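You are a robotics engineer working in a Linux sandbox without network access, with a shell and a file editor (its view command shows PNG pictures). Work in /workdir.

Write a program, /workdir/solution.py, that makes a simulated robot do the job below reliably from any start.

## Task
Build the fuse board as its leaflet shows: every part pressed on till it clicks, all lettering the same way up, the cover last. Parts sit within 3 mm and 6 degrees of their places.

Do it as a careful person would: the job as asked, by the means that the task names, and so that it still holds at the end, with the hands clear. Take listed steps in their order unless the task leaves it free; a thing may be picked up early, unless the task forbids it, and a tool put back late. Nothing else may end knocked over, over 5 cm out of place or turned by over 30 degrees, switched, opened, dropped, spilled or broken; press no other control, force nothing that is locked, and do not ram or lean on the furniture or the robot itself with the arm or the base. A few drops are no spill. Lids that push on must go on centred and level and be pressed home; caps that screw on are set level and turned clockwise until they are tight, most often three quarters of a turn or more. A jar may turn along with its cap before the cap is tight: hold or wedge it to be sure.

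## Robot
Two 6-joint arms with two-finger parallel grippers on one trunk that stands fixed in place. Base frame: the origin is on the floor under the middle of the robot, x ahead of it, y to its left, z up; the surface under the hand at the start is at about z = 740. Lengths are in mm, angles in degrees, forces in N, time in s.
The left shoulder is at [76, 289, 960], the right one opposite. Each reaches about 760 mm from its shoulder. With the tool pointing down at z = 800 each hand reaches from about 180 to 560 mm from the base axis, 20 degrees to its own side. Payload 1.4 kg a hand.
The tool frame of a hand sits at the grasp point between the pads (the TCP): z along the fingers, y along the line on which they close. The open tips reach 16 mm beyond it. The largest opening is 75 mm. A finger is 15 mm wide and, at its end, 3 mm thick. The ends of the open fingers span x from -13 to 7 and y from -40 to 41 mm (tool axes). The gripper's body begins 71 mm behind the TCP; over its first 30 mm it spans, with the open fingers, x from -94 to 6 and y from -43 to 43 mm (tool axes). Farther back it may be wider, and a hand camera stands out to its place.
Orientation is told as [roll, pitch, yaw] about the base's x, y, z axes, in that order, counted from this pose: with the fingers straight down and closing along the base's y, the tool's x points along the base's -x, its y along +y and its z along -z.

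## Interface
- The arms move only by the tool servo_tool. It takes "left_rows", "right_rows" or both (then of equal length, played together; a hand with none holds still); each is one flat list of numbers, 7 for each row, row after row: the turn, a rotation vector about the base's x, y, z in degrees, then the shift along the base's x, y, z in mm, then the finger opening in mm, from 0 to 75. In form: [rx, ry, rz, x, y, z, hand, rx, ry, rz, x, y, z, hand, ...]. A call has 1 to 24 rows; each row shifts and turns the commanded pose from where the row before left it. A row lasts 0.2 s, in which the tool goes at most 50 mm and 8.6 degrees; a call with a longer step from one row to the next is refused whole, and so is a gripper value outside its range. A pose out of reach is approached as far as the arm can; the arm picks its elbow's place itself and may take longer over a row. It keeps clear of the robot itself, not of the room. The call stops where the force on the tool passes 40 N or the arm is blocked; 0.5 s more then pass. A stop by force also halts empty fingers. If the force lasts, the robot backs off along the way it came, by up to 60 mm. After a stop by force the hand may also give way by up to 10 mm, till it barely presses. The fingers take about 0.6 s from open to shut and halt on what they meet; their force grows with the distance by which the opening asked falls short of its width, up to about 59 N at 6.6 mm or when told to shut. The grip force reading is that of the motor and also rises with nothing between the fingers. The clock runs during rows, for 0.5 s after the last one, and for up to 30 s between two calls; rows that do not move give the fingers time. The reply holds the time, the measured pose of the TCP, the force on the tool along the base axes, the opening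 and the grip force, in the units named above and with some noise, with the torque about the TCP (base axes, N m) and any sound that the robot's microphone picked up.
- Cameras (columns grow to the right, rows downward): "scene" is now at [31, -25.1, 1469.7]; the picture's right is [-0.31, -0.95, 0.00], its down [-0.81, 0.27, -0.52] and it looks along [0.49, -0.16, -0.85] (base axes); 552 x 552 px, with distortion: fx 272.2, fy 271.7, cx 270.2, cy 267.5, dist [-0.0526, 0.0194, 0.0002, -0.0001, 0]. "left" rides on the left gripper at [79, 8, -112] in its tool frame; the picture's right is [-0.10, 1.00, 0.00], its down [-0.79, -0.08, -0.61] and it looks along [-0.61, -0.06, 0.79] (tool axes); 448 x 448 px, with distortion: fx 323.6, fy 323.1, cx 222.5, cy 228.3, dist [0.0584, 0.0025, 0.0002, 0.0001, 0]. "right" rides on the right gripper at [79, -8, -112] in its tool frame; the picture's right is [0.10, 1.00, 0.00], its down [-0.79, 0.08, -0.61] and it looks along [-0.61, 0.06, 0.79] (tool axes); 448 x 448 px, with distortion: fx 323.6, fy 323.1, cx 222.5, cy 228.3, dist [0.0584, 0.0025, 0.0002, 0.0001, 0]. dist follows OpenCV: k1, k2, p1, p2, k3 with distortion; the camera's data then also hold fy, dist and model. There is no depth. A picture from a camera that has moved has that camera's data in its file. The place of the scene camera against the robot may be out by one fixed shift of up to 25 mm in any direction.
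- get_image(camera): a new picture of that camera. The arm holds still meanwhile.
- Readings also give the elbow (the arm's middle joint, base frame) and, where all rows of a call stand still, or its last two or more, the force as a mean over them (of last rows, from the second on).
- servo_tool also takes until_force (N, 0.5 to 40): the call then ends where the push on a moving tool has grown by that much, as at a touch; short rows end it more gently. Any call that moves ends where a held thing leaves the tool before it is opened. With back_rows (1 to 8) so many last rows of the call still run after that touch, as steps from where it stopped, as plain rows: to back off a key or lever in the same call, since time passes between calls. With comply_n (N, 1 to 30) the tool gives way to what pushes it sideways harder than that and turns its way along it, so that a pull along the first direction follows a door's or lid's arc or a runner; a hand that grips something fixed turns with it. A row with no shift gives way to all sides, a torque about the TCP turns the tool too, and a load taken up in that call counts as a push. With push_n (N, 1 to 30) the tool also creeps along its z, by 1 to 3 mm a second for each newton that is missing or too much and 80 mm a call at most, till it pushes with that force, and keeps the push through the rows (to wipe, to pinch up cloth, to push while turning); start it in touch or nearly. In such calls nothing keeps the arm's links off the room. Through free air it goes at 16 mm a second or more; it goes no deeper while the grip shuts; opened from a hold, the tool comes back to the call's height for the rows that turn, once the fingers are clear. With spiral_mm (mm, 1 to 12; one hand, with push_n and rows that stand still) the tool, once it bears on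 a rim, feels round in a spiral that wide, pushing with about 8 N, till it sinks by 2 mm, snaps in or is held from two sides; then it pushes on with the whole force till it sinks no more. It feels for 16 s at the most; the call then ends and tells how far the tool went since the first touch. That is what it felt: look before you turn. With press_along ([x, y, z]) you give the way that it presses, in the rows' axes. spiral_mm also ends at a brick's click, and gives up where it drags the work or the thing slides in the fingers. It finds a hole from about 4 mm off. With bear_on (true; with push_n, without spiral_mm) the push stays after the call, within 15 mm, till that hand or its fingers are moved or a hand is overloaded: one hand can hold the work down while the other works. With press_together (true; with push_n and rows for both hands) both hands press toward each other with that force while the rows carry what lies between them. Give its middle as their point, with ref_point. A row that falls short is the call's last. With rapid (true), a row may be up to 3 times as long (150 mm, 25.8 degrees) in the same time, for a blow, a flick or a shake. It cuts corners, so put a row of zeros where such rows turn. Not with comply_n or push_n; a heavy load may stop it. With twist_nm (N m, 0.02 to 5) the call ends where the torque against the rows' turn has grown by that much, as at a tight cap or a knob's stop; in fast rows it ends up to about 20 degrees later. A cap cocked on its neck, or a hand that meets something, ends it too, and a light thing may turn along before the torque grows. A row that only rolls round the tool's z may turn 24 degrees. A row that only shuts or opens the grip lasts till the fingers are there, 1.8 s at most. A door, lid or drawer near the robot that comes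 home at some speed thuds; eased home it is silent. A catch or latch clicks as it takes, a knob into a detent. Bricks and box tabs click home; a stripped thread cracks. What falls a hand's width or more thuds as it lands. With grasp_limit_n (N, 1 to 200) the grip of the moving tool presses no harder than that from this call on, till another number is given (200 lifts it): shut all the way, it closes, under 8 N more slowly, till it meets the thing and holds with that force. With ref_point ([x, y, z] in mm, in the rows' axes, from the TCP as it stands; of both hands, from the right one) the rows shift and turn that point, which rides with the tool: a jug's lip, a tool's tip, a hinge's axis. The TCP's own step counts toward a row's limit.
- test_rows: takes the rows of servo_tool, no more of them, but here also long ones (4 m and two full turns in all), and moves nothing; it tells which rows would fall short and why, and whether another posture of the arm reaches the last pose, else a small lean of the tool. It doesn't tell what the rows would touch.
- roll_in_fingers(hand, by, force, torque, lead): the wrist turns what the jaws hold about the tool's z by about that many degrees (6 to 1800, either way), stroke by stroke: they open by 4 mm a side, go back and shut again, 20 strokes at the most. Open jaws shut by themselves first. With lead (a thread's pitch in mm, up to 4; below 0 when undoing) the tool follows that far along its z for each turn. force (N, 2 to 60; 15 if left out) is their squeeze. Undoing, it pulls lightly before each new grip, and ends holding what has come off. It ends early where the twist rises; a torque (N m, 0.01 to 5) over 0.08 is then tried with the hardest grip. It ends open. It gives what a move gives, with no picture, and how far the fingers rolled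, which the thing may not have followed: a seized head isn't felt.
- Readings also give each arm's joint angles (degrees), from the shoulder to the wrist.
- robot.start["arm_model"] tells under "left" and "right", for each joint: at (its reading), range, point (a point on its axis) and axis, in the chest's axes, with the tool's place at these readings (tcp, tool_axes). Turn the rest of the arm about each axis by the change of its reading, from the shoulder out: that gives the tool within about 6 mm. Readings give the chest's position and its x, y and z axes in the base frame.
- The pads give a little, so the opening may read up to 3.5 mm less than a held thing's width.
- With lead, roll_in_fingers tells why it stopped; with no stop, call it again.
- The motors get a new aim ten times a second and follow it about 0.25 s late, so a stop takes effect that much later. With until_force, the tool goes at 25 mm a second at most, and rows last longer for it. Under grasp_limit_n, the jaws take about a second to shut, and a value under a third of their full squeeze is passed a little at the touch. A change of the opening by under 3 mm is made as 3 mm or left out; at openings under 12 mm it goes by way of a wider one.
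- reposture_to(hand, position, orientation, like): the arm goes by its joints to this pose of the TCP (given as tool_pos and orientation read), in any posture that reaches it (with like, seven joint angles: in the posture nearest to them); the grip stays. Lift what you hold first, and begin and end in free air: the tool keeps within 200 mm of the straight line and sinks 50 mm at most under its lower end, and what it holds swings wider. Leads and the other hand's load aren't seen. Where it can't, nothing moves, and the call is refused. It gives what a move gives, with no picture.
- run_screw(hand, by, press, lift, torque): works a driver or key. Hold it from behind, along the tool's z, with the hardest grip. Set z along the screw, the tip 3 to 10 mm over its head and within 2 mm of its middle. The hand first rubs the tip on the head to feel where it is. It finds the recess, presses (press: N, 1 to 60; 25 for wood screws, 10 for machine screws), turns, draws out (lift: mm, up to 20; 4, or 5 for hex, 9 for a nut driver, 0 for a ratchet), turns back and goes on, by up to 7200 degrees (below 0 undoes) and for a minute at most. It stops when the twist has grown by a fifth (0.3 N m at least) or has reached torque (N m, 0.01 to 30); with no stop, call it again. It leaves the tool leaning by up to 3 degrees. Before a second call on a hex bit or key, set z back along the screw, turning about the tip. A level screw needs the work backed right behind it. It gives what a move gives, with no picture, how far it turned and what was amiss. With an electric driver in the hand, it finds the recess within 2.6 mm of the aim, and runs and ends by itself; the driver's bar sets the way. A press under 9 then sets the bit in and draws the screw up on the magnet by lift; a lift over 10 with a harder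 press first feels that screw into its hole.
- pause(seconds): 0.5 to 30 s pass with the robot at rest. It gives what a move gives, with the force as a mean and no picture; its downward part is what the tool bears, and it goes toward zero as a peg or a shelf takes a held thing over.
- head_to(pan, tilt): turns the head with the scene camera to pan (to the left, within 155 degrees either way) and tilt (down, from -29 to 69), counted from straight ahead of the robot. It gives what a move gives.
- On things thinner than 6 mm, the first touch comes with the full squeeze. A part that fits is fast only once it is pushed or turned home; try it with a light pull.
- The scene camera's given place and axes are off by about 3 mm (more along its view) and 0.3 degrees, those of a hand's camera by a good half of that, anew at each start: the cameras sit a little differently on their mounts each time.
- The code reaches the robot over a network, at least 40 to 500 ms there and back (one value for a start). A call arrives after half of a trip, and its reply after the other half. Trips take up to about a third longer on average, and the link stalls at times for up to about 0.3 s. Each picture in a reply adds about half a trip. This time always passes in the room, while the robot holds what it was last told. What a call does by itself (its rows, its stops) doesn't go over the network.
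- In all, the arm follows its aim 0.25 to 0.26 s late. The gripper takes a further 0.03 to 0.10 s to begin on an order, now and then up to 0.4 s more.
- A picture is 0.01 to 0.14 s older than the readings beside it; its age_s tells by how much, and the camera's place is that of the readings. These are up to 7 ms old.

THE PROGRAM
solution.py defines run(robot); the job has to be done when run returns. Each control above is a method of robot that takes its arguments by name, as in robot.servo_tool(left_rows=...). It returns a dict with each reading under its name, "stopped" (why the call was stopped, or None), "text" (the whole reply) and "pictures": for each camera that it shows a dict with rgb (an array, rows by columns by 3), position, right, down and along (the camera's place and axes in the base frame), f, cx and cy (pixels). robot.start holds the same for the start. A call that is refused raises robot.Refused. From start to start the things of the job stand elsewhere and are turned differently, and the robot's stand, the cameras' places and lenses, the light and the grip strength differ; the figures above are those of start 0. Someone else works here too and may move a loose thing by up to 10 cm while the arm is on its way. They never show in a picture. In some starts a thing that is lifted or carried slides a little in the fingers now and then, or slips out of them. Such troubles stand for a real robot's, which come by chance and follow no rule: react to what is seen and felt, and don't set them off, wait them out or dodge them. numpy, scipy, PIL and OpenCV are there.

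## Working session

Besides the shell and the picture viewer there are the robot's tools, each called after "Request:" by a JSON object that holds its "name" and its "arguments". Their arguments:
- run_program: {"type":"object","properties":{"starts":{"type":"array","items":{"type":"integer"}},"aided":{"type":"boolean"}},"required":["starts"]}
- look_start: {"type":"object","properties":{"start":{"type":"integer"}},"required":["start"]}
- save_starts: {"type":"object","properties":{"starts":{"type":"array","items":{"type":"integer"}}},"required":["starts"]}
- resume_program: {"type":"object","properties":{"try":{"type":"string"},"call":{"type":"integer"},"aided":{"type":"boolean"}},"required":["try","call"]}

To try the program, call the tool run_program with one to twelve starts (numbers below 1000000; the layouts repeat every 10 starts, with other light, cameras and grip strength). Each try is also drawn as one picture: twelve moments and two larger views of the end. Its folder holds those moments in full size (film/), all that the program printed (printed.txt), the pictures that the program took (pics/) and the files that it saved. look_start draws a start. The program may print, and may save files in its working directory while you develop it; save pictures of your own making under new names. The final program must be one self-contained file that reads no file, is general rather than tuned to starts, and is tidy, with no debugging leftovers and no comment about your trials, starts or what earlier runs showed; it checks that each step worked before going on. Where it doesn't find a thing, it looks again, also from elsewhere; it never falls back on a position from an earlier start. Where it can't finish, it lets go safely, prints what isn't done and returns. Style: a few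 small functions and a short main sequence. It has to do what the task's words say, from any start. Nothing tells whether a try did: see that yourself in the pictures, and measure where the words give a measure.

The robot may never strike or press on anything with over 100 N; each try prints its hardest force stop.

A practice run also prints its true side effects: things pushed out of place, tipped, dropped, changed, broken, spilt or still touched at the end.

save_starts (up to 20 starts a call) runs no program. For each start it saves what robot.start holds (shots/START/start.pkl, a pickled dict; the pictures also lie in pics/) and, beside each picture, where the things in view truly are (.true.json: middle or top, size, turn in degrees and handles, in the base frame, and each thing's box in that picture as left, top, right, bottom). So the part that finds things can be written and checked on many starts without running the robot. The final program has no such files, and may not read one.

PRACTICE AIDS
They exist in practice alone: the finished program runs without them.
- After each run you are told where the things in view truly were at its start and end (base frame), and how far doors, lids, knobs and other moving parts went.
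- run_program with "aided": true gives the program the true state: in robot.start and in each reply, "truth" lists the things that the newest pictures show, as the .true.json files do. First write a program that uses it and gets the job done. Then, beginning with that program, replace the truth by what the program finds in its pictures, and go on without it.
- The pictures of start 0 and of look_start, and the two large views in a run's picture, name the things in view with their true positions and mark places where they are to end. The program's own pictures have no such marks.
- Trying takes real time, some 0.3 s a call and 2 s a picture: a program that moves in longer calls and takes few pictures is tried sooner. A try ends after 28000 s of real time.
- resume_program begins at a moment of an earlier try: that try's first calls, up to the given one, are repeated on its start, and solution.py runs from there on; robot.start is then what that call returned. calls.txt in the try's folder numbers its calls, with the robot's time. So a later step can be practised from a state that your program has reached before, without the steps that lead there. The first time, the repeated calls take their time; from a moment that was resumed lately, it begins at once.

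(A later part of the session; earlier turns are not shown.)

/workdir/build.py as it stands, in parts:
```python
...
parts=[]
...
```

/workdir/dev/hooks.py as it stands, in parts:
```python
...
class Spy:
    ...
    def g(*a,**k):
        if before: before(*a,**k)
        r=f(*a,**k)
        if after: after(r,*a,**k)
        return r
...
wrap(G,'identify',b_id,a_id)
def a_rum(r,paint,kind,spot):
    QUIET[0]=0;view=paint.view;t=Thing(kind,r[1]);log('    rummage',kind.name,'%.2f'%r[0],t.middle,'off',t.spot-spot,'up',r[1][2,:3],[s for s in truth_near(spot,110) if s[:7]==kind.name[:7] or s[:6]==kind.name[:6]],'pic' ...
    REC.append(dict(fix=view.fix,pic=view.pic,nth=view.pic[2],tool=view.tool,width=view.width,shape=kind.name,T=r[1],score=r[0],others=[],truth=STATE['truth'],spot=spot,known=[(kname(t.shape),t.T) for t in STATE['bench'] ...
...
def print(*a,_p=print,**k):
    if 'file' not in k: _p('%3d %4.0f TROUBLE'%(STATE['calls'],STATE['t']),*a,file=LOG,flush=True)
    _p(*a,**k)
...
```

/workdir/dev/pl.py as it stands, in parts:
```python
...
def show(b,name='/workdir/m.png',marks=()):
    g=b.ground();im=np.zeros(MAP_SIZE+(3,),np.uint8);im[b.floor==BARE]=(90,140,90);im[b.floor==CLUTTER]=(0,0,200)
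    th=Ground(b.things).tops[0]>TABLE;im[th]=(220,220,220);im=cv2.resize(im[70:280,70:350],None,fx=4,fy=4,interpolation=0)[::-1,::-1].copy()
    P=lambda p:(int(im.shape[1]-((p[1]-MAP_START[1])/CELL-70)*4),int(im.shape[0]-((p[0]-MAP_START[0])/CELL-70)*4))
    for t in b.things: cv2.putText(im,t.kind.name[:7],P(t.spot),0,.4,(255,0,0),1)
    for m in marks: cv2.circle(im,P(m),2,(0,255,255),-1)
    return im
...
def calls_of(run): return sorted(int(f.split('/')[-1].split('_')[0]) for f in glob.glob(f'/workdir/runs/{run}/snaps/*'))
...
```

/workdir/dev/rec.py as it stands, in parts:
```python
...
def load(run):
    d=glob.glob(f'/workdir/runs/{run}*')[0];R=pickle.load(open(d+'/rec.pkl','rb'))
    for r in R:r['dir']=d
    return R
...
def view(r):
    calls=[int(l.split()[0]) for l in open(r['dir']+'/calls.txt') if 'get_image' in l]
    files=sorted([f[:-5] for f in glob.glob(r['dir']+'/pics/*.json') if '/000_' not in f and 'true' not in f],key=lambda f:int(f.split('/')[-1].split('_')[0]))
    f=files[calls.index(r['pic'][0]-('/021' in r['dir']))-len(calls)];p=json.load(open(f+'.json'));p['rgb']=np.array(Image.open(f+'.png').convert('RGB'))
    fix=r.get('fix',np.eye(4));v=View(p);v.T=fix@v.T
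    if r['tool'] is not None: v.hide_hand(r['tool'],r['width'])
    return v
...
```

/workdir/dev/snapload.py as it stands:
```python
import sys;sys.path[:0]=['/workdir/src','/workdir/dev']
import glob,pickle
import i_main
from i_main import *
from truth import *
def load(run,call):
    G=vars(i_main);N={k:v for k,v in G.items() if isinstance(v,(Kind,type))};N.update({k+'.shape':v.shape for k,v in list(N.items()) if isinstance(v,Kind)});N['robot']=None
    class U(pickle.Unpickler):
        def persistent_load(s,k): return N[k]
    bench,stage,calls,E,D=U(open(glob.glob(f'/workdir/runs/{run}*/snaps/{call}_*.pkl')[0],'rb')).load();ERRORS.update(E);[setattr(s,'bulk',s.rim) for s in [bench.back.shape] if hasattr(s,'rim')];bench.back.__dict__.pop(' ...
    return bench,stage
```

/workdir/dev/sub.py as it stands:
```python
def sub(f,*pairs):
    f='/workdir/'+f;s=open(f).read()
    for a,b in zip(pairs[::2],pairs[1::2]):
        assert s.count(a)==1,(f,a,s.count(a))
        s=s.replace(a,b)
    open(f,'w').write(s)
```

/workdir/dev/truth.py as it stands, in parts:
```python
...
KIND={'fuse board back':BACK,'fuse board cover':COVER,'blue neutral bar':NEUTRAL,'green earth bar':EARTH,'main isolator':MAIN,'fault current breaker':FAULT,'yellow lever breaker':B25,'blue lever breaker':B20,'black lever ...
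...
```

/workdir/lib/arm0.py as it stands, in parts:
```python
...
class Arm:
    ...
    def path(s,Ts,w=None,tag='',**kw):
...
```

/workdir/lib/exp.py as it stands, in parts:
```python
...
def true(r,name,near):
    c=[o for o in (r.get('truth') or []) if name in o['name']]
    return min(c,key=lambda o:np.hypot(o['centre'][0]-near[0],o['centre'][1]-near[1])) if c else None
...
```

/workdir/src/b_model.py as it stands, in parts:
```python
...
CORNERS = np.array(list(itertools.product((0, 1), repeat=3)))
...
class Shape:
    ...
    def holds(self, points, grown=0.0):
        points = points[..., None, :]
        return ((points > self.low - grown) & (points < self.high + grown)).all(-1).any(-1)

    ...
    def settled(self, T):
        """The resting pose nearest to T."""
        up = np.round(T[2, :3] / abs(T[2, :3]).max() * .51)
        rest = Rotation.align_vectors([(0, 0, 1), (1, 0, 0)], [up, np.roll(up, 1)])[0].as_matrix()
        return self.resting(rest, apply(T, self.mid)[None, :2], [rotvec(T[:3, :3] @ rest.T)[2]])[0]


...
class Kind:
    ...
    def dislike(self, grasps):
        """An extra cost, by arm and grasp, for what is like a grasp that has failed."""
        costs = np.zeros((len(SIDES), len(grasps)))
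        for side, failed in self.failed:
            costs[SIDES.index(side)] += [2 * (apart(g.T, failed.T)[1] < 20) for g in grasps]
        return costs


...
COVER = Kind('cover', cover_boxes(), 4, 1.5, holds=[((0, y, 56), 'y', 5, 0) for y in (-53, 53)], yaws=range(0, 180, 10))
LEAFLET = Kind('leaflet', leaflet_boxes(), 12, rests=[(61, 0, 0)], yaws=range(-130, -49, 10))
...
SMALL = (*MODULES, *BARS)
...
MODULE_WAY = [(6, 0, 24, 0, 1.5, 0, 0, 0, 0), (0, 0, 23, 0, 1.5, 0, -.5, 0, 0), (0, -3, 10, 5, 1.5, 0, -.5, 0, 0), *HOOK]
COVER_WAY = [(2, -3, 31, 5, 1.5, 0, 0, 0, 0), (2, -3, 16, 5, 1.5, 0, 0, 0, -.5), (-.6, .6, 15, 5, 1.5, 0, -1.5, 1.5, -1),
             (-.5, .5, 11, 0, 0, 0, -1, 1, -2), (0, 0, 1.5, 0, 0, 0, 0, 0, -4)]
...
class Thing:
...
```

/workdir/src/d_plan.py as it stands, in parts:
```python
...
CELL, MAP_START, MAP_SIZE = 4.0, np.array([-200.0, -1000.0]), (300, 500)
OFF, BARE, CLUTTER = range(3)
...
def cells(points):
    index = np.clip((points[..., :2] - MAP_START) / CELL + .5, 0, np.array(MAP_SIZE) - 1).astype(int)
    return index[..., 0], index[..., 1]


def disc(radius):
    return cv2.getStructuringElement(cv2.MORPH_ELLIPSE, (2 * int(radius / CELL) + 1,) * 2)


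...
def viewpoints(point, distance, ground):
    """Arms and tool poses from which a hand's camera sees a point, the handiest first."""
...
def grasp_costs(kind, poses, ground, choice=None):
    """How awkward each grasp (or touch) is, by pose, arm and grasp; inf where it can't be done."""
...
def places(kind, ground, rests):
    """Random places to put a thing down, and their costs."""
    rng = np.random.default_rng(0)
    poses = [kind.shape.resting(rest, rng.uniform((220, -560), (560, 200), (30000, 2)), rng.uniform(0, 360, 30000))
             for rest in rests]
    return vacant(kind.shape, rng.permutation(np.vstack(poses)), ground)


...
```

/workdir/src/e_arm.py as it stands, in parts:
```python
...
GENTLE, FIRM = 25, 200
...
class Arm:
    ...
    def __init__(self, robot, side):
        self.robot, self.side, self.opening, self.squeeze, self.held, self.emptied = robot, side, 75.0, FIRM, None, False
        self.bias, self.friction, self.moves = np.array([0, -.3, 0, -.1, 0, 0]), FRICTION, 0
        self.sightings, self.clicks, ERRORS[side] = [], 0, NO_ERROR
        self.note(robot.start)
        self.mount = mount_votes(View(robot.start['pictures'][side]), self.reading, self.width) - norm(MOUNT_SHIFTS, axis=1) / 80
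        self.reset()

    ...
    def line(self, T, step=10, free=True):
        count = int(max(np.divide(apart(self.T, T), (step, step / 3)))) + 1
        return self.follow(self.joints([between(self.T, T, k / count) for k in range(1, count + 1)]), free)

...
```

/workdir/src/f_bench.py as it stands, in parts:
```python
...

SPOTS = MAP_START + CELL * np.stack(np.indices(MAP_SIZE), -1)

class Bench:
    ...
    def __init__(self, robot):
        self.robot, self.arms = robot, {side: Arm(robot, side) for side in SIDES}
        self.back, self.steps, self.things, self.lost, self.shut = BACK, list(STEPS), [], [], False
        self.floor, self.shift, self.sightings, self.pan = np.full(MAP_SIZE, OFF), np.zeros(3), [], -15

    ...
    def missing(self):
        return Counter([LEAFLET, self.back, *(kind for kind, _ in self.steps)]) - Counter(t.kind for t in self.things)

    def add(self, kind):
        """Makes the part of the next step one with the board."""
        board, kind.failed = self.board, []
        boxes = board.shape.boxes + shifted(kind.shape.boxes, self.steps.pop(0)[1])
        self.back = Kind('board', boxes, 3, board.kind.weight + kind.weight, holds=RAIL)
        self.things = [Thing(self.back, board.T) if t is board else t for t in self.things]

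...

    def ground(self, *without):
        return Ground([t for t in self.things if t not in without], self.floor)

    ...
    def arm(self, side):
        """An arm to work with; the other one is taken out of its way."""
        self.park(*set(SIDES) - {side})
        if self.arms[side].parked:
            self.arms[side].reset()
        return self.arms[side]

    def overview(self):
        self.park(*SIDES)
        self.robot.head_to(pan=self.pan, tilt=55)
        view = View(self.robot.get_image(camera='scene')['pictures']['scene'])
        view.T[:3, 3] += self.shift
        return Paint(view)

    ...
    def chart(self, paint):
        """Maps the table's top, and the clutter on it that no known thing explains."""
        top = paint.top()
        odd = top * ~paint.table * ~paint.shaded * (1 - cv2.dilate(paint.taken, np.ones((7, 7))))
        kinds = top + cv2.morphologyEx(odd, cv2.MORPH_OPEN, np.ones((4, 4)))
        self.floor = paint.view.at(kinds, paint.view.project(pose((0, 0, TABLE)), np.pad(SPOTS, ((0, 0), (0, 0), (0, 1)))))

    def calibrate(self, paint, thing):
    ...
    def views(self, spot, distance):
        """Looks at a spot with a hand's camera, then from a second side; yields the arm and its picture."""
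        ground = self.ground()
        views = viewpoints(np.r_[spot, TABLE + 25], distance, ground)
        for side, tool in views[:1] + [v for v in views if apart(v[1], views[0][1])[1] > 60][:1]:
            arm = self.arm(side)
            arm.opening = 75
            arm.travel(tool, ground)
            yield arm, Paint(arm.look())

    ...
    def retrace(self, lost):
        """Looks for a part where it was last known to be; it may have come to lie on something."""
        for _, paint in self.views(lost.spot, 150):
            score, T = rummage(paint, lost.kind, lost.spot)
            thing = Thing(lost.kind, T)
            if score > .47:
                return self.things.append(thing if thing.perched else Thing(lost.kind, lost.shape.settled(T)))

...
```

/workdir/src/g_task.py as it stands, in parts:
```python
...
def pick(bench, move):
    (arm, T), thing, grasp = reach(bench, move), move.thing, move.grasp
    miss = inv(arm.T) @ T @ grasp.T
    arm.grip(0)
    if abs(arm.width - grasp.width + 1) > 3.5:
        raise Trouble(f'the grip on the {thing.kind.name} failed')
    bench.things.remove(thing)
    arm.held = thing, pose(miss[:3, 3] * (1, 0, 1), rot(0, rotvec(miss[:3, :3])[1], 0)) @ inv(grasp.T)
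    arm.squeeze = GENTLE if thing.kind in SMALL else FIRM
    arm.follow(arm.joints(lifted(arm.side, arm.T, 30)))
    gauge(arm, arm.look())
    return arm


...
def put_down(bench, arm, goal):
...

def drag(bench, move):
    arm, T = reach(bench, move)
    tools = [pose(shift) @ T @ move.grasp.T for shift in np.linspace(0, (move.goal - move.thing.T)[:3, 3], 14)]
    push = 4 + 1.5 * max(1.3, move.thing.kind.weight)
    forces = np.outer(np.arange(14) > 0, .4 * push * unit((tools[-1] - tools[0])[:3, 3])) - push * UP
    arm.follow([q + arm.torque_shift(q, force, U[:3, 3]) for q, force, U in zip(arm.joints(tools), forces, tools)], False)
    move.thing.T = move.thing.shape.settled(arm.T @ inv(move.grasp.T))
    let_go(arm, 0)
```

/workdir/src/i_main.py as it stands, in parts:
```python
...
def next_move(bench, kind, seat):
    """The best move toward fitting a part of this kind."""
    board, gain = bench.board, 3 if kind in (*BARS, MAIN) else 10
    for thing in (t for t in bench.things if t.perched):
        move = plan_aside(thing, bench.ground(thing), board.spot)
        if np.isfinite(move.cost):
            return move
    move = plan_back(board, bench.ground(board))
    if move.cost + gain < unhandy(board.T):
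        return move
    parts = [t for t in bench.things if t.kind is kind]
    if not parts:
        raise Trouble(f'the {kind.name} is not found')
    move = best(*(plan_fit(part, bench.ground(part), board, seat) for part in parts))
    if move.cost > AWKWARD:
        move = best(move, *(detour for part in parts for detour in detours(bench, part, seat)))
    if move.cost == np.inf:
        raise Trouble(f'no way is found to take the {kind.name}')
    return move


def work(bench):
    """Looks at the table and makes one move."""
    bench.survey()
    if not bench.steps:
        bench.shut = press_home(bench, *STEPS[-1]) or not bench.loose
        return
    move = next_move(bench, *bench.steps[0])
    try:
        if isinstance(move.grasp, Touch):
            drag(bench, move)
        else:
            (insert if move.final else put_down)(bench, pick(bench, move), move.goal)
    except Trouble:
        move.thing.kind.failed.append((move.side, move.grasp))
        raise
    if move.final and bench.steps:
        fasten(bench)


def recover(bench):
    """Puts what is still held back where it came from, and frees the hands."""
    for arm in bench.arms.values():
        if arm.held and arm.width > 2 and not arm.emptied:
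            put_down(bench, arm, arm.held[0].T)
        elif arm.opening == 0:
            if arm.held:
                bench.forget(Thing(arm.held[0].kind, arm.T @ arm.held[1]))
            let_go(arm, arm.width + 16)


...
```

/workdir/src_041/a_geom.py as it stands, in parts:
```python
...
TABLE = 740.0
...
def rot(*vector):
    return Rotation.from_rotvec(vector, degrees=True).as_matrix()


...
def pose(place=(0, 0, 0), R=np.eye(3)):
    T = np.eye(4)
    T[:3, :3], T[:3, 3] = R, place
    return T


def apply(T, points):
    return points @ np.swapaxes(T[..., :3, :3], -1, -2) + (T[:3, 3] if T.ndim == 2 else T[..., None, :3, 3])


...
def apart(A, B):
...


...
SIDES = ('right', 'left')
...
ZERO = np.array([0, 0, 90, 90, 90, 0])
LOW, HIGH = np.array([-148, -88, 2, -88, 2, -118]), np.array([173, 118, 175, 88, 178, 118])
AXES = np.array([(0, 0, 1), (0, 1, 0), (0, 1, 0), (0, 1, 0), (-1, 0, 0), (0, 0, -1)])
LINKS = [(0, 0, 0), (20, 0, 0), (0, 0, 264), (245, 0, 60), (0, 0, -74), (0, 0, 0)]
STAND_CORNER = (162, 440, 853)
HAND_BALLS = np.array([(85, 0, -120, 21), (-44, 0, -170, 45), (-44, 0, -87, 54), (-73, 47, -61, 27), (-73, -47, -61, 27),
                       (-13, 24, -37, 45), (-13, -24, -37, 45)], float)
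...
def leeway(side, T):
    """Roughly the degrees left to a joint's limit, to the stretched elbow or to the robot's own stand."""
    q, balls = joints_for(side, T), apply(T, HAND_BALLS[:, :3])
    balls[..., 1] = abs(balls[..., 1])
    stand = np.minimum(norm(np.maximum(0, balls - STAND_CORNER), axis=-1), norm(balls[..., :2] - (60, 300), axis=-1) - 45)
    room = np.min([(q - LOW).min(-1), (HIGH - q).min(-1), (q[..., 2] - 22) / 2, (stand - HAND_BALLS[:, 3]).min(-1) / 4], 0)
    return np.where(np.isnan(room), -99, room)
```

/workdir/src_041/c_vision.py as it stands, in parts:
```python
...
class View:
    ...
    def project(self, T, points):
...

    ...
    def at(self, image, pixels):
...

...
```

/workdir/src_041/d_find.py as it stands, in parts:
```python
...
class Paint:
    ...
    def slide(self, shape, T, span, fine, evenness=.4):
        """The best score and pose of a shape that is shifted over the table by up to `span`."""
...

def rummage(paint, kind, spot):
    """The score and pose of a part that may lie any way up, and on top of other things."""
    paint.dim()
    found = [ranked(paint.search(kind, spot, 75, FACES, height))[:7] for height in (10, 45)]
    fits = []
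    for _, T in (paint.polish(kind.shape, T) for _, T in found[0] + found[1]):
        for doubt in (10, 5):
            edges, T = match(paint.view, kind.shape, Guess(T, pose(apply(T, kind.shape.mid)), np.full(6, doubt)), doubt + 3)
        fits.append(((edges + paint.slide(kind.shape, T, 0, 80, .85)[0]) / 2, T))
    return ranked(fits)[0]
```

```bash
cd /workdir; cat > t.py <<'E'
import sys;sys.path[:0]=['/workdir/src','/workdir/dev']
from pl import *
import json
ims=[]
for s in range(10):
    run='041_start6%d'%s;b,_=load(run,calls_of(run)[2]);R=pickle.load(open(f'/workdir/runs/{run}/rec.pkl','rb'))
    T=json.load(open(glob.glob(f'/workdir/shots/{s}/pics/*scene*.true.json')[0]))
    T=T if isinstance(T,list) else T.get('things',T)
    others=[o for o in T if o['name'] not in KIND]
    marks=[]
    for o in others:
        print(s,o['name'],o.get('centre'),o.get('size'),o.get('yaw'))
        if 'size' in o:
            for c in CORNERS: marks.append(np.array(o['centre'])+rot(0,0,o['yaw'])@((c-.5)*o['size']))
    im=show(b,marks=marks);ims.append(cv2.resize(im,None,fx=.45,fy=.45,interpolation=cv2.INTER_AREA))
cv2.imwrite('m.png',np.vstack([np.hstack(ims[k:k+3]) for k in (0,3,6)]))
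E
python3 t.py | head -50
```

```text
0 screw foot [405.0, 330.0, 766.0] [48.0, 48.0, 38.0] -90.0
0 screw foot [485.0, 330.0, 766.0] [48.0, 48.0, 38.0] -90.0
0 thick pine block [445.0, 370.0, 753.0] [120.0, 120.0, 27.0] -90.0
0 screw foot [405.0, 410.0, 766.0] [48.0, 48.0, 38.0] -90.0
1 screw foot [405.0, 360.0, 766.0] [48.0, 48.0, 38.0] -90.0
1 screw foot [405.0, 280.0, 766.0] [48.0, 48.0, 38.0] -90.0
1 thick pine block [445.0, 320.0, 753.0] [120.0, 120.0, 27.0] -90.0
1 screw foot [485.0, 360.0, 766.0] [48.0, 48.0, 38.0] -90.0
2 screw foot [405.0, 330.0, 766.0] [48.0, 48.0, 38.0] -90.0
2 screw foot [485.0, 330.0, 766.0] [48.0, 48.0, 38.0] -90.0
2 thick pine block [445.0, 370.0, 753.0] [120.0, 120.0, 27.0] -90.0
2 screw foot [405.0, 410.0, 766.0] [48.0, 48.0, 38.0] -90.0
3 screw foot [355.0, 360.0, 766.0] [48.0, 48.0, 38.0] -90.0
3 screw foot [355.0, 280.0, 766.0] [48.0, 48.0, 38.0] -90.0
3 screw foot [435.0, 360.0, 766.0] [48.0, 48.0, 38.0] -90.0
3 thick pine block [395.0, 320.0, 753.0] [120.0, 120.0, 27.0] -90.0
4 screw foot [305.0, 410.0, 766.0] [48.0, 48.0, 38.0] -90.0
4 screw foot [305.0, 330.0, 766.0] [48.0, 48.0, 38.0] -90.0
4 screw foot [385.0, 410.0, 766.0] [48.0, 48.0, 38.0] -90.0
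4 thick pine block [345.0, 370.0, 753.0] [120.0, 120.0, 27.0] -90.0
5 screw foot [355.0, 330.0, 766.0] [48.0, 48.0, 38.0] -90.0
5 screw foot [435.0, 330.0, 766.0] [48.0, 48.0, 38.0] -90.0
5 thick pine block [395.0, 370.0, 753.0] [120.0, 120.0, 27.0] -90.0
5 screw foot [355.0, 410.0, 766.0] [48.0, 48.0, 38.0] -90.0
6 screw foot [405.0, 410.0, 766.0] [48.0, 48.0, 38.0] -90.0
6 screw foot [405.0, 330.0, 766.0] [48.0, 48.0, 38.0] -90.0
6 thick pine block [445.0, 370.0, 753.0] [120.0, 120.0, 27.0] -90.0
6 screw foot [485.0, 410.0, 766.0] [48.0, 48.0, 38.0] -90.0
7 screw foot [405.0, 410.0, 766.0] [48.0, 48.0, 38.0] -90.0
7 screw foot [405.0, 330.0, 766.0] [48.0, 48.0, 38.0] -90.0
7 thick pine block [445.0, 370.0, 753.0] [120.0, 120.0, 27.0] -90.0
7 screw foot [485.0, 410.0, 766.0] [48.0, 48.0, 38.0] -90.0
8 screw foot [355.0, 410.0, 766.0] [48.0, 48.0, 38.0] -90.0
8 screw foot [355.0, 330.0, 766.0] [48.0, 48.0, 38.0] -90.0
8 screw foot [435.0, 410.0, 766.0] [48.0, 48.0, 38.0] -90.0
8 thick pine block [395.0, 370.0, 753.0] [120.0, 120.0, 27.0] -90.0
9 screw foot [405.0, 330.0, 766.0] [48.0, 48.0, 38.0] -90.0
9 screw foot [485.0, 330.0, 766.0] [48.0, 48.0, 38.0] -90.0
9 thick pine block [445.0, 370.0, 753.0] [120.0, 120.0, 27.0] -90.0
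9 screw foot [405.0, 410.0, 766.0] [48.0, 48.0, 38.0] -90.0
```

View /workdir/m.png

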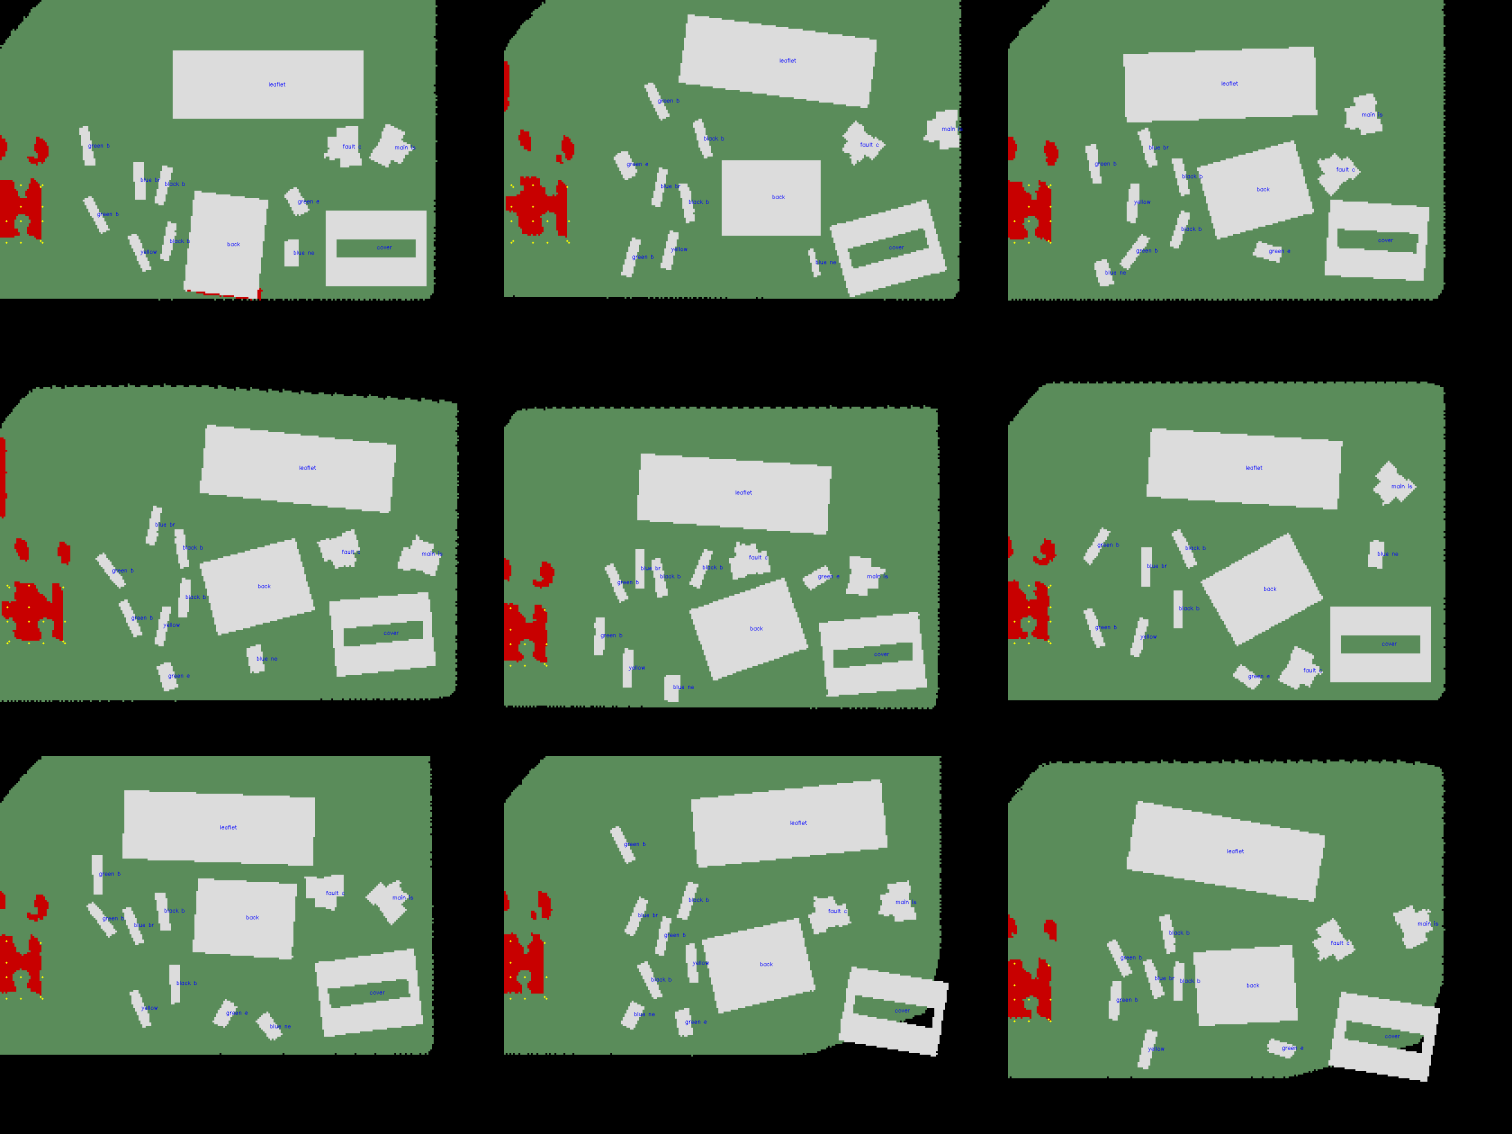

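```bash
cd /workdir; cat > t2.py <<'E'
import sys;sys.path[:0]=['/workdir/dev']
from sub import sub
sub('src/b_model.py',"COVER_WAY = [(2, -3, 31, 5, 1.5, 0, 0, 0, 0), (2, -3, 16,","COVER_WAY = [(2, -6, 31, 5, 1.5, 0, 0, 0, 0), (2, -6, 16,",
 "[2 * (apart(g.T, failed.T)[1] < 20)","[3 * (apart(g.T, failed.T)[1] < 20)")
sub('src/a_geom.py',"np.array([173, 118, 175, 88, 178, 118])","np.array([173, 118, 175, 88, 178, 118])",
 '''    """Roughly the degrees left to a joint's limit, to the stretched elbow or to the robot's own stand."""''',
 '''    """Roughly the degrees left to a joint's limit, to the stretched elbow, or to the robot's own trunk and stand."""''',
 "    room = np.min([(q - LOW).min(-1), (HIGH - q).min(-1), (q[..., 2] - 22) / 2, (stand - HAND_BALLS[:, 3]).min(-1) / 4], 0)\n",
 "    room = np.min([(q - LOW).min(-1), (HIGH - q).min(-1), (q[..., 2] - 22) / 2, (INWARD_SWING - q[..., 0]) * 2,\n                   (stand - HAND_BALLS[:, 3]).min(-1) / 4], 0)\n",
 "STAND_CORNER = (162, 440, 853)","STAND_CORNER, INWARD_SWING = (162, 440, 853), 73")
sub('src/i_main.py',"    except Trouble:\n        move.thing","    except (Trouble, bench.robot.Refused):\n        move.thing")
sub('src/f_bench.py',"        self.floor = paint.view.at(kinds, paint.view.project(pose((0, 0, TABLE)), np.pad(SPOTS, ((0, 0), (0, 0), (0, 1)))))\n",
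 "        self.floor = paint.view.at(kinds, paint.view.project(pose((0, 0, TABLE)), SPOTS))\n        self.floor[cv2.dilate(cv2.erode(np.uint8(self.floor == CLUTTER), disc(12)), disc(44)) > 0] = CLUTTER\n",
 "SPOTS = MAP_START + CELL * np.stack(np.indices(MAP_SIZE), -1)","SPOTS = np.pad(MAP_START + CELL * np.stack(np.indices(MAP_SIZE), -1), ((0, 0), (0, 0), (0, 1)))",
 '"""Maps the table\'s top, and the clutter on it that no known thing explains."""','"""Maps the table\'s top, and the clutter on it that no known thing explains; bulky clutter gets a wide berth."""')
E
python3 t2.py; cat > t.py <<'E'
import sys;sys.path[:0]=['/workdir/src','/workdir/dev']
from pl import *
import json
ims=[];n=0;bad=0
for run in sorted(glob.glob('/workdir/runs/04[14]*')):
    run=run.split('/')[-1];C=calls_of(run);line=''
    for c in C[1:]:
        b,_=load(run,c)
        big=cv2.dilate(cv2.erode(np.uint8(b.floor == CLUTTER), disc(12)), disc(44)) > 0
        hit=[t.kind.name[:8] for t in b.things if t.kind is not LEAFLET and big[cells(apply(t.T,t.shape.bulk))].any()]
        n+=1
        if hit: bad+=1;line+=' %d%s(miss %d)'%(c,hit,sum(b.missing().values()))
    print(run,line[:200])
print(n,bad)
E
python3 t.py
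```

```text
041_start60  67['back'](miss 0)
041_start61 
041_start62 
041_start63 
041_start64 
041_start65 
041_start66 
041_start67 
041_start68 
041_start69 
044_start70 
044_start71 
044_start73 
044_start74 
044_start77 
044_start78 
601 1
```

```bash
cd /workdir; sed -n 80,200p dev/hooks.py; cat dev/x5.py
```

```text
    REC.append(dict(fix=view.fix,pic=view.pic,nth=view.pic[2],tool=view.tool,width=view.width,shape=kind.name,T=r[1],score=r[0],others=[],truth=STATE['truth'],spot=spot,known=[(kname(t.shape),t.T) for t in STATE['bench'].things]))
wrap(G,'rummage',b_id,a_rum)
wrap(G,'judge',after=lambda r,p,k,g,s:QUIET[0] or log('    expected %.2f'%r[0]))
def a_track(r,bench,paint):
    log('  track lost',[t.kind.name for t in r],'shift',bench.shift,truth_board())
wrap(Bench,'track',after=a_track)
wrap(G,'reach',lambda b,m:log('PICK',m.thing.kind.name,m.thing.spot,m.side,getattr(m.grasp,'axis','DRAG'),getattr(m.grasp,'angle',m.goal[:2,3]-m.thing.T[:2,3]),'lean %.0f cost %.0f'%(np.degrees(np.arccos(-(m.thing.T@m.grasp.T)[2,2].clip(-1,1))),m.cost)))
wrap(G,'pick',after=lambda r,b,m:log('  held w %.1f'%r.width,six(r.held[1]@m.grasp.T)))
wrap(G,'put_down',lambda b,a,g:log('PUT',g[:3,3],'yaw %d'%yaw_of(g)))
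wrap(Arm,'calibrate',after=lambda r,a,s,T:log('    calibrated',a.side[0],ERRORS[a.side],apply(r,s.mid),'tilt %.1f'%apart(r,s.settled(r))[1]))
wrap(G,'press_home',lambda b,k,s:log('PRESS',k.name,s,'loose',b.loose),lambda r,b,k,s:log('  loose',b.loose))
wrap(G,'let_go',lambda a,o:log('  let_go',a.T[:3,3],a.reply[a.side+'_ft_force']))
wrap(G,'insert',lambda b,a,g:snap(b,(a.side,g)) or log('INSERT',a.held[0].kind.name,'q',joints_for(a.side,g@inv(a.held[1]))),lambda r,*a:log('  -> True'))
wrap(Fit,'look',after=lambda r,f,*a:log('   off',r,truth_board().split(' ',1)[-1][:22],truth_board()[-30:]))
def a_follow(r,arm,path,free=True):
    if VERBOSE: log('      follow %d'%len(path),int(free),arm.side[0],arm.held[0].kind.name[:5] if arm.held else '-','err',(arm.T-tool_at(arm.side,path[-1]))[:3,3],np.array2string(arm.q-path[-1],precision=2),'F',arm.reply[arm.side+'_ft_force'])
    if free: FOL.append((arm.side,arm.held[0].kind.name if arm.held else '',arm.q,path[-1],arm.bias,arm.friction))
FOL=[]
wrap(Arm,'follow',after=a_follow)
VERBOSE=1
import glob,os
def names():
    N={k:v for k,v in G.items() if isinstance(v,(Kind,type)) and k[0]!='_' and (not isinstance(v,type) or v.__module__==Kind.__module__)}
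    N.update({k+'.shape':v.shape for k,v in list(N.items()) if isinstance(v,Kind)});N['Bench']=_Bench
    return N
def snap(bench,stage):
    ids={id(v):k for k,v in names().items()};ids[id(bench.robot)]='robot'
    class P(pickle.Pickler):
        def persistent_id(s,o): return ids.get(id(o))
    os.makedirs('snaps',exist_ok=True)
    with open('snaps/%d_%.1f.pkl'%(STATE['calls'],STATE['t']),'wb') as f: P(f).dump((bench,stage,STATE['calls'],dict(ERRORS),{}))
def unsnap(robot):
    fs=[glob.glob(f'/workdir/runs/{run}*/snaps/{call}_*.pkl')[0] for run,call in (l.split() for l in open('/workdir/dev/resume.txt'))]
    f=min(fs,key=lambda f:abs(float(f[:-4].split('_')[-1])-robot.start['time']));N=names();N['robot']=robot
    class U(pickle.Unpickler):
        def persistent_load(s,k): return N[k]
    bench,stage,STATE['calls'],E,D=U(open(f,'rb')).load();ERRORS.update(E);[setattr(s,'bulk',s.rim) for s in [bench.back.shape] if hasattr(s,'rim')];bench.back.shape.__dict__.setdefault('centroid',bench.back.shape.mid);bench.back.__dict__.setdefault('failed',[]);STATE['t']=robot.start['time'];log('resumed',f,bench.arms['right'].reading[:3,3]-robot.start['right_tool_pos'])
    bench.__dict__.setdefault('shut',False);bench.__dict__.setdefault('lost',[])
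    for a in bench.arms.values(): a.__dict__.setdefault('squeeze',200);a.__dict__.setdefault('emptied',False)
    if stage:
        real=G['recover']
        def first(b):
            G['recover']=real
            G['insert'](b,b.arms[stage[0]],stage[1])
        G['recover']=first
    return bench
_Bench=Bench
def Bench(robot):
    b=unsnap(robot) if robot.start['time']>0 else _Bench(robot);STATE['arms']=b.arms;STATE['bench']=b;return b
wrap(G,'reach',lambda b,m:STATE.update(last=[m.thing.kind],built=[k for k,_ in STEPS[:len(STEPS)-len(b.steps)] if k not in [k for k,_ in b.steps]]))
wrap(G,'work',lambda b:snap(b,None))
def print(*a,_p=print,**k):
    if 'file' not in k: _p('%3d %4.0f TROUBLE'%(STATE['calls'],STATE['t']),*a,file=LOG,flush=True)
    _p(*a,**k)
_run=run
def run(robot):
    t0=time.process_time()
    try: _run(Spy(robot))
    except SystemExit: pass
    except Exception:
        log(traceback.format_exc());print(traceback.format_exc()[-400:])
    finally:
        pickle.dump(REC,open('rec.pkl','wb'));pickle.dump(FOL,open('fol.pkl','wb'));print('calls',STATE['calls'],'t',STATE['t'],'cpu %.0f'%(time.process_time()-t0))
X=dict(rng=None,dragged=set(),drops=None)
_next_move=next_move
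def next_move(bench,kind,seat):
    if X['rng'] is None:
        X['rng']=np.random.default_rng(int(abs(sum(bench.robot.start['left_tool_pos']))*10));a=int(X['rng'].integers(1,6));X['drops']={a,a+2,a+4}
    if kind in (EARTH,MAIN,FAULT) and kind not in X['dragged']:
        X['dragged'].add(kind);part=[t for t in bench.things if t.kind is kind]
        m=part and plan_drag(part[0],bench.ground(part[0]))
        if m and np.isfinite(m.cost): return m
    return _next_move(bench,kind,seat)
_drag=drag
def drag(bench,move):
    T0=move.thing.T;a=truth_near(move.thing.spot,25);_drag(bench,move);bench.arms[move.side].look();log('DRAGGED',move.thing.kind.name,(move.goal-T0)[:2,3],a,truth_near(move.thing.spot,130))
_insert=insert
def insert(bench,arm,goal):
    n=len(STEPS)-len(bench.steps)
    if X['drops'] and n in X['drops']:
        X['drops'].remove(n);fit,ground=Fit(bench,arm,goal),bench.ground();above=fit.way[0,:6].copy()
        above[2]=max(above[2]+10,8-ground.clearance(apply(goal,arm.held[0].shape.bulk),16))
        path=route(arm.side,arm.T,fit.tool(above),np.vstack([hand_points(0),apply(arm.held[1],arm.held[0].shape.bulk)]),ground)
        inside=[k for k,q in enumerate(path) if (abs(apply(inv(bench.board.T)@tool_at(arm.side,q)@arm.held[1],arm.held[0].shape.mid)[:2])<(120,90)).all()]
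        arm.follow(path[:X['rng'].choice(inside)+1]);arm.grip(75);arm.grip(0);raise Trouble('DROPPED on purpose')
    _insert(bench,arm,goal)
```

```bash
cd /workdir; cat > t2.py <<'E'
import sys;sys.path[:0]=['/workdir/dev']
from sub import sub
sub('src/f_bench.py',
"((0, 0), (0, 0), (0, 1)))\n","((0, 0), (0, 0), (0, 1)))\nHEAD_PANS = (-15, -25, -5)\nNOOKS = [(x, y, 0) for x in (-70, 70) for y in (-60, 60)]\n",
"self.floor, self.shift, self.sightings, self.pan = np.full(MAP_SIZE, OFF), np.zeros(3), [], -15","self.floor, self.shift, self.sightings, self.doubts = np.full(MAP_SIZE, OFF), np.zeros(3), [], 0",
"        board, kind.failed = self.board, []\n","        board, kind.failed, self.doubts = self.board, [], 0\n",
"""    def ground(self, *without):""",'''    def doubt(self, kind):
        """Has the next survey look for a part from elsewhere: also on the big things, and among surplus parts."""
        surplus = Counter(t.kind for t in self.things if t.kind in SMALL) - Counter(kind for kind, _ in self.steps)
        self.things = [t for t in self.things if t.kind not in surplus]
        nooks = [t.T @ pose(nook) for t in self.things if t.kind in (self.back, COVER) for nook in NOOKS]
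        self.lost.append(Thing(kind, nooks[self.doubts % len(nooks)]))
        self.doubts += 1

    def ground(self, *without):''',
"self.robot.head_to(pan=self.pan, tilt=55)","self.robot.head_to(pan=HEAD_PANS[self.doubts % 3], tilt=55)",
"        views = viewpoints(np.r_[spot, TABLE + 25], distance, ground)\n","        views = viewpoints(np.r_[spot, TABLE + 25], distance, ground)\n        views = views[len(views) * (self.doubts % 4) // 20:]\n",
"rummage(paint, lost.kind, lost.spot)","rummage(paint, lost.kind, lost.spot, self.things)")
sub('src/d_find.py',"def rummage(paint, kind, spot):\n    \"\"\"The score and pose of a part that may lie any way up, and on top of other things.\"\"\"",
"def rummage(paint, kind, spot, known):\n    \"\"\"The score and pose of a part that may lie any way up, and on top of the known things.\"\"\"",
"    fits = []\n    for _, T in (paint.polish","    fits = [(0, pose())]\n    for _, T in (paint.polish",
"        fits.append(((edges + paint.slide(kind.shape, T, 0, 80, .85)[0]) / 2, T))\n",
"        if not any(other.shape.holds(apply(inv(other.T) @ T, kind.shape.mid), -3) for other in known):\n            fits.append(((edges + paint.slide(kind.shape, T, 0, 80, .85)[0]) / 2, T))\n")
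sub('src/i_main.py',"    if not parts:\n","    if not parts:\n        bench.doubt(kind)\n",
"            put_down(bench, arm, arm.held[0].T)\n","            put_back(bench, arm)\n")
sub('src/g_task.py',"def drag(bench, move):",'''def put_back(bench, arm):
    """Puts the held thing down where it came from; if that fails, picks another place for the next try."""
    thing, ground = arm.held[0], bench.ground()
    try:
        put_down(bench, arm, thing.T)
    except (Trouble, bench.robot.Refused):
        goals, cramped = places(thing.kind, ground, [thing.shape.settled(thing.T)[:3, :3]])
        if arm.held and len(goals):
            costs = grasp_costs(thing.kind, goals, ground, [arm.grasp])[:, SIDES.index(arm.side), 0] + cramped
            thing.T = goals[(costs + 20 * (norm(goals[:, :2, 3] - thing.spot, axis=1) < 60)).argmin()]
        raise


def drag(bench, move):''',
"    arm.squeeze = GENTLE if thing.kind in SMALL else FIRM\n","    arm.grasp, arm.squeeze = grasp, GENTLE if thing.kind in SMALL else FIRM\n")
sub('src/e_arm.py',"        self.robot, self.side, self.opening, self.squeeze, self.held, self.emptied = robot, side, 75.0, FIRM, None, False\n",
"        self.robot, self.side, self.opening, self.squeeze = robot, side, 75.0, FIRM\n        self.held, self.grasp, self.emptied = None, None, False\n")
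sub('dev/hooks.py',"def a_rum(r,paint,kind,spot):","def a_rum(r,paint,kind,spot,known):","bench.__dict__.setdefault('lost',[])","bench.__dict__.setdefault('lost',[]);bench.__dict__.setdefault('doubts',0)",
"a.__dict__.setdefault('emptied',False)","a.__dict__.setdefault('emptied',False);a.__dict__.setdefault('grasp',None)")
sub('dev/snapload.py',"bench.back.__dict__.setdefault('failed',[])","bench.back.__dict__.setdefault('failed',[]);bench.__dict__.setdefault('doubts',0)")
E
python3 t2.py; python3 build.py dev/truth.py dev/hooks.py; time python3 tplan.py 0 10
```

```text
built 1758 lines
0: 24 moves 0:28>0 unh 0 worst 13
1: 22 moves  unh 2 worst 14
2: 26 moves 0:8>3 unh 3 worst 9
3: 22 moves 0:24>0 unh 0 worst 13
4: 24 moves 0:11>5 unh 5 worst 17
5: 24 moves 0:9>0 unh 0 worst 18
6: 23 moves 1:7>1 unh 1 worst 14
7: 23 moves 0:45>0 unh 0 worst 13
8: 22 moves  unh 4 worst 15
9: 24 moves 0:50>5 unh 5 worst 9
 moves [24, 22, 26, 22, 24, 24, 23, 23, 22, 24] fails 0 of 10
real	5m11.466s
user	9m42.539s
sys	0m25.954s
```

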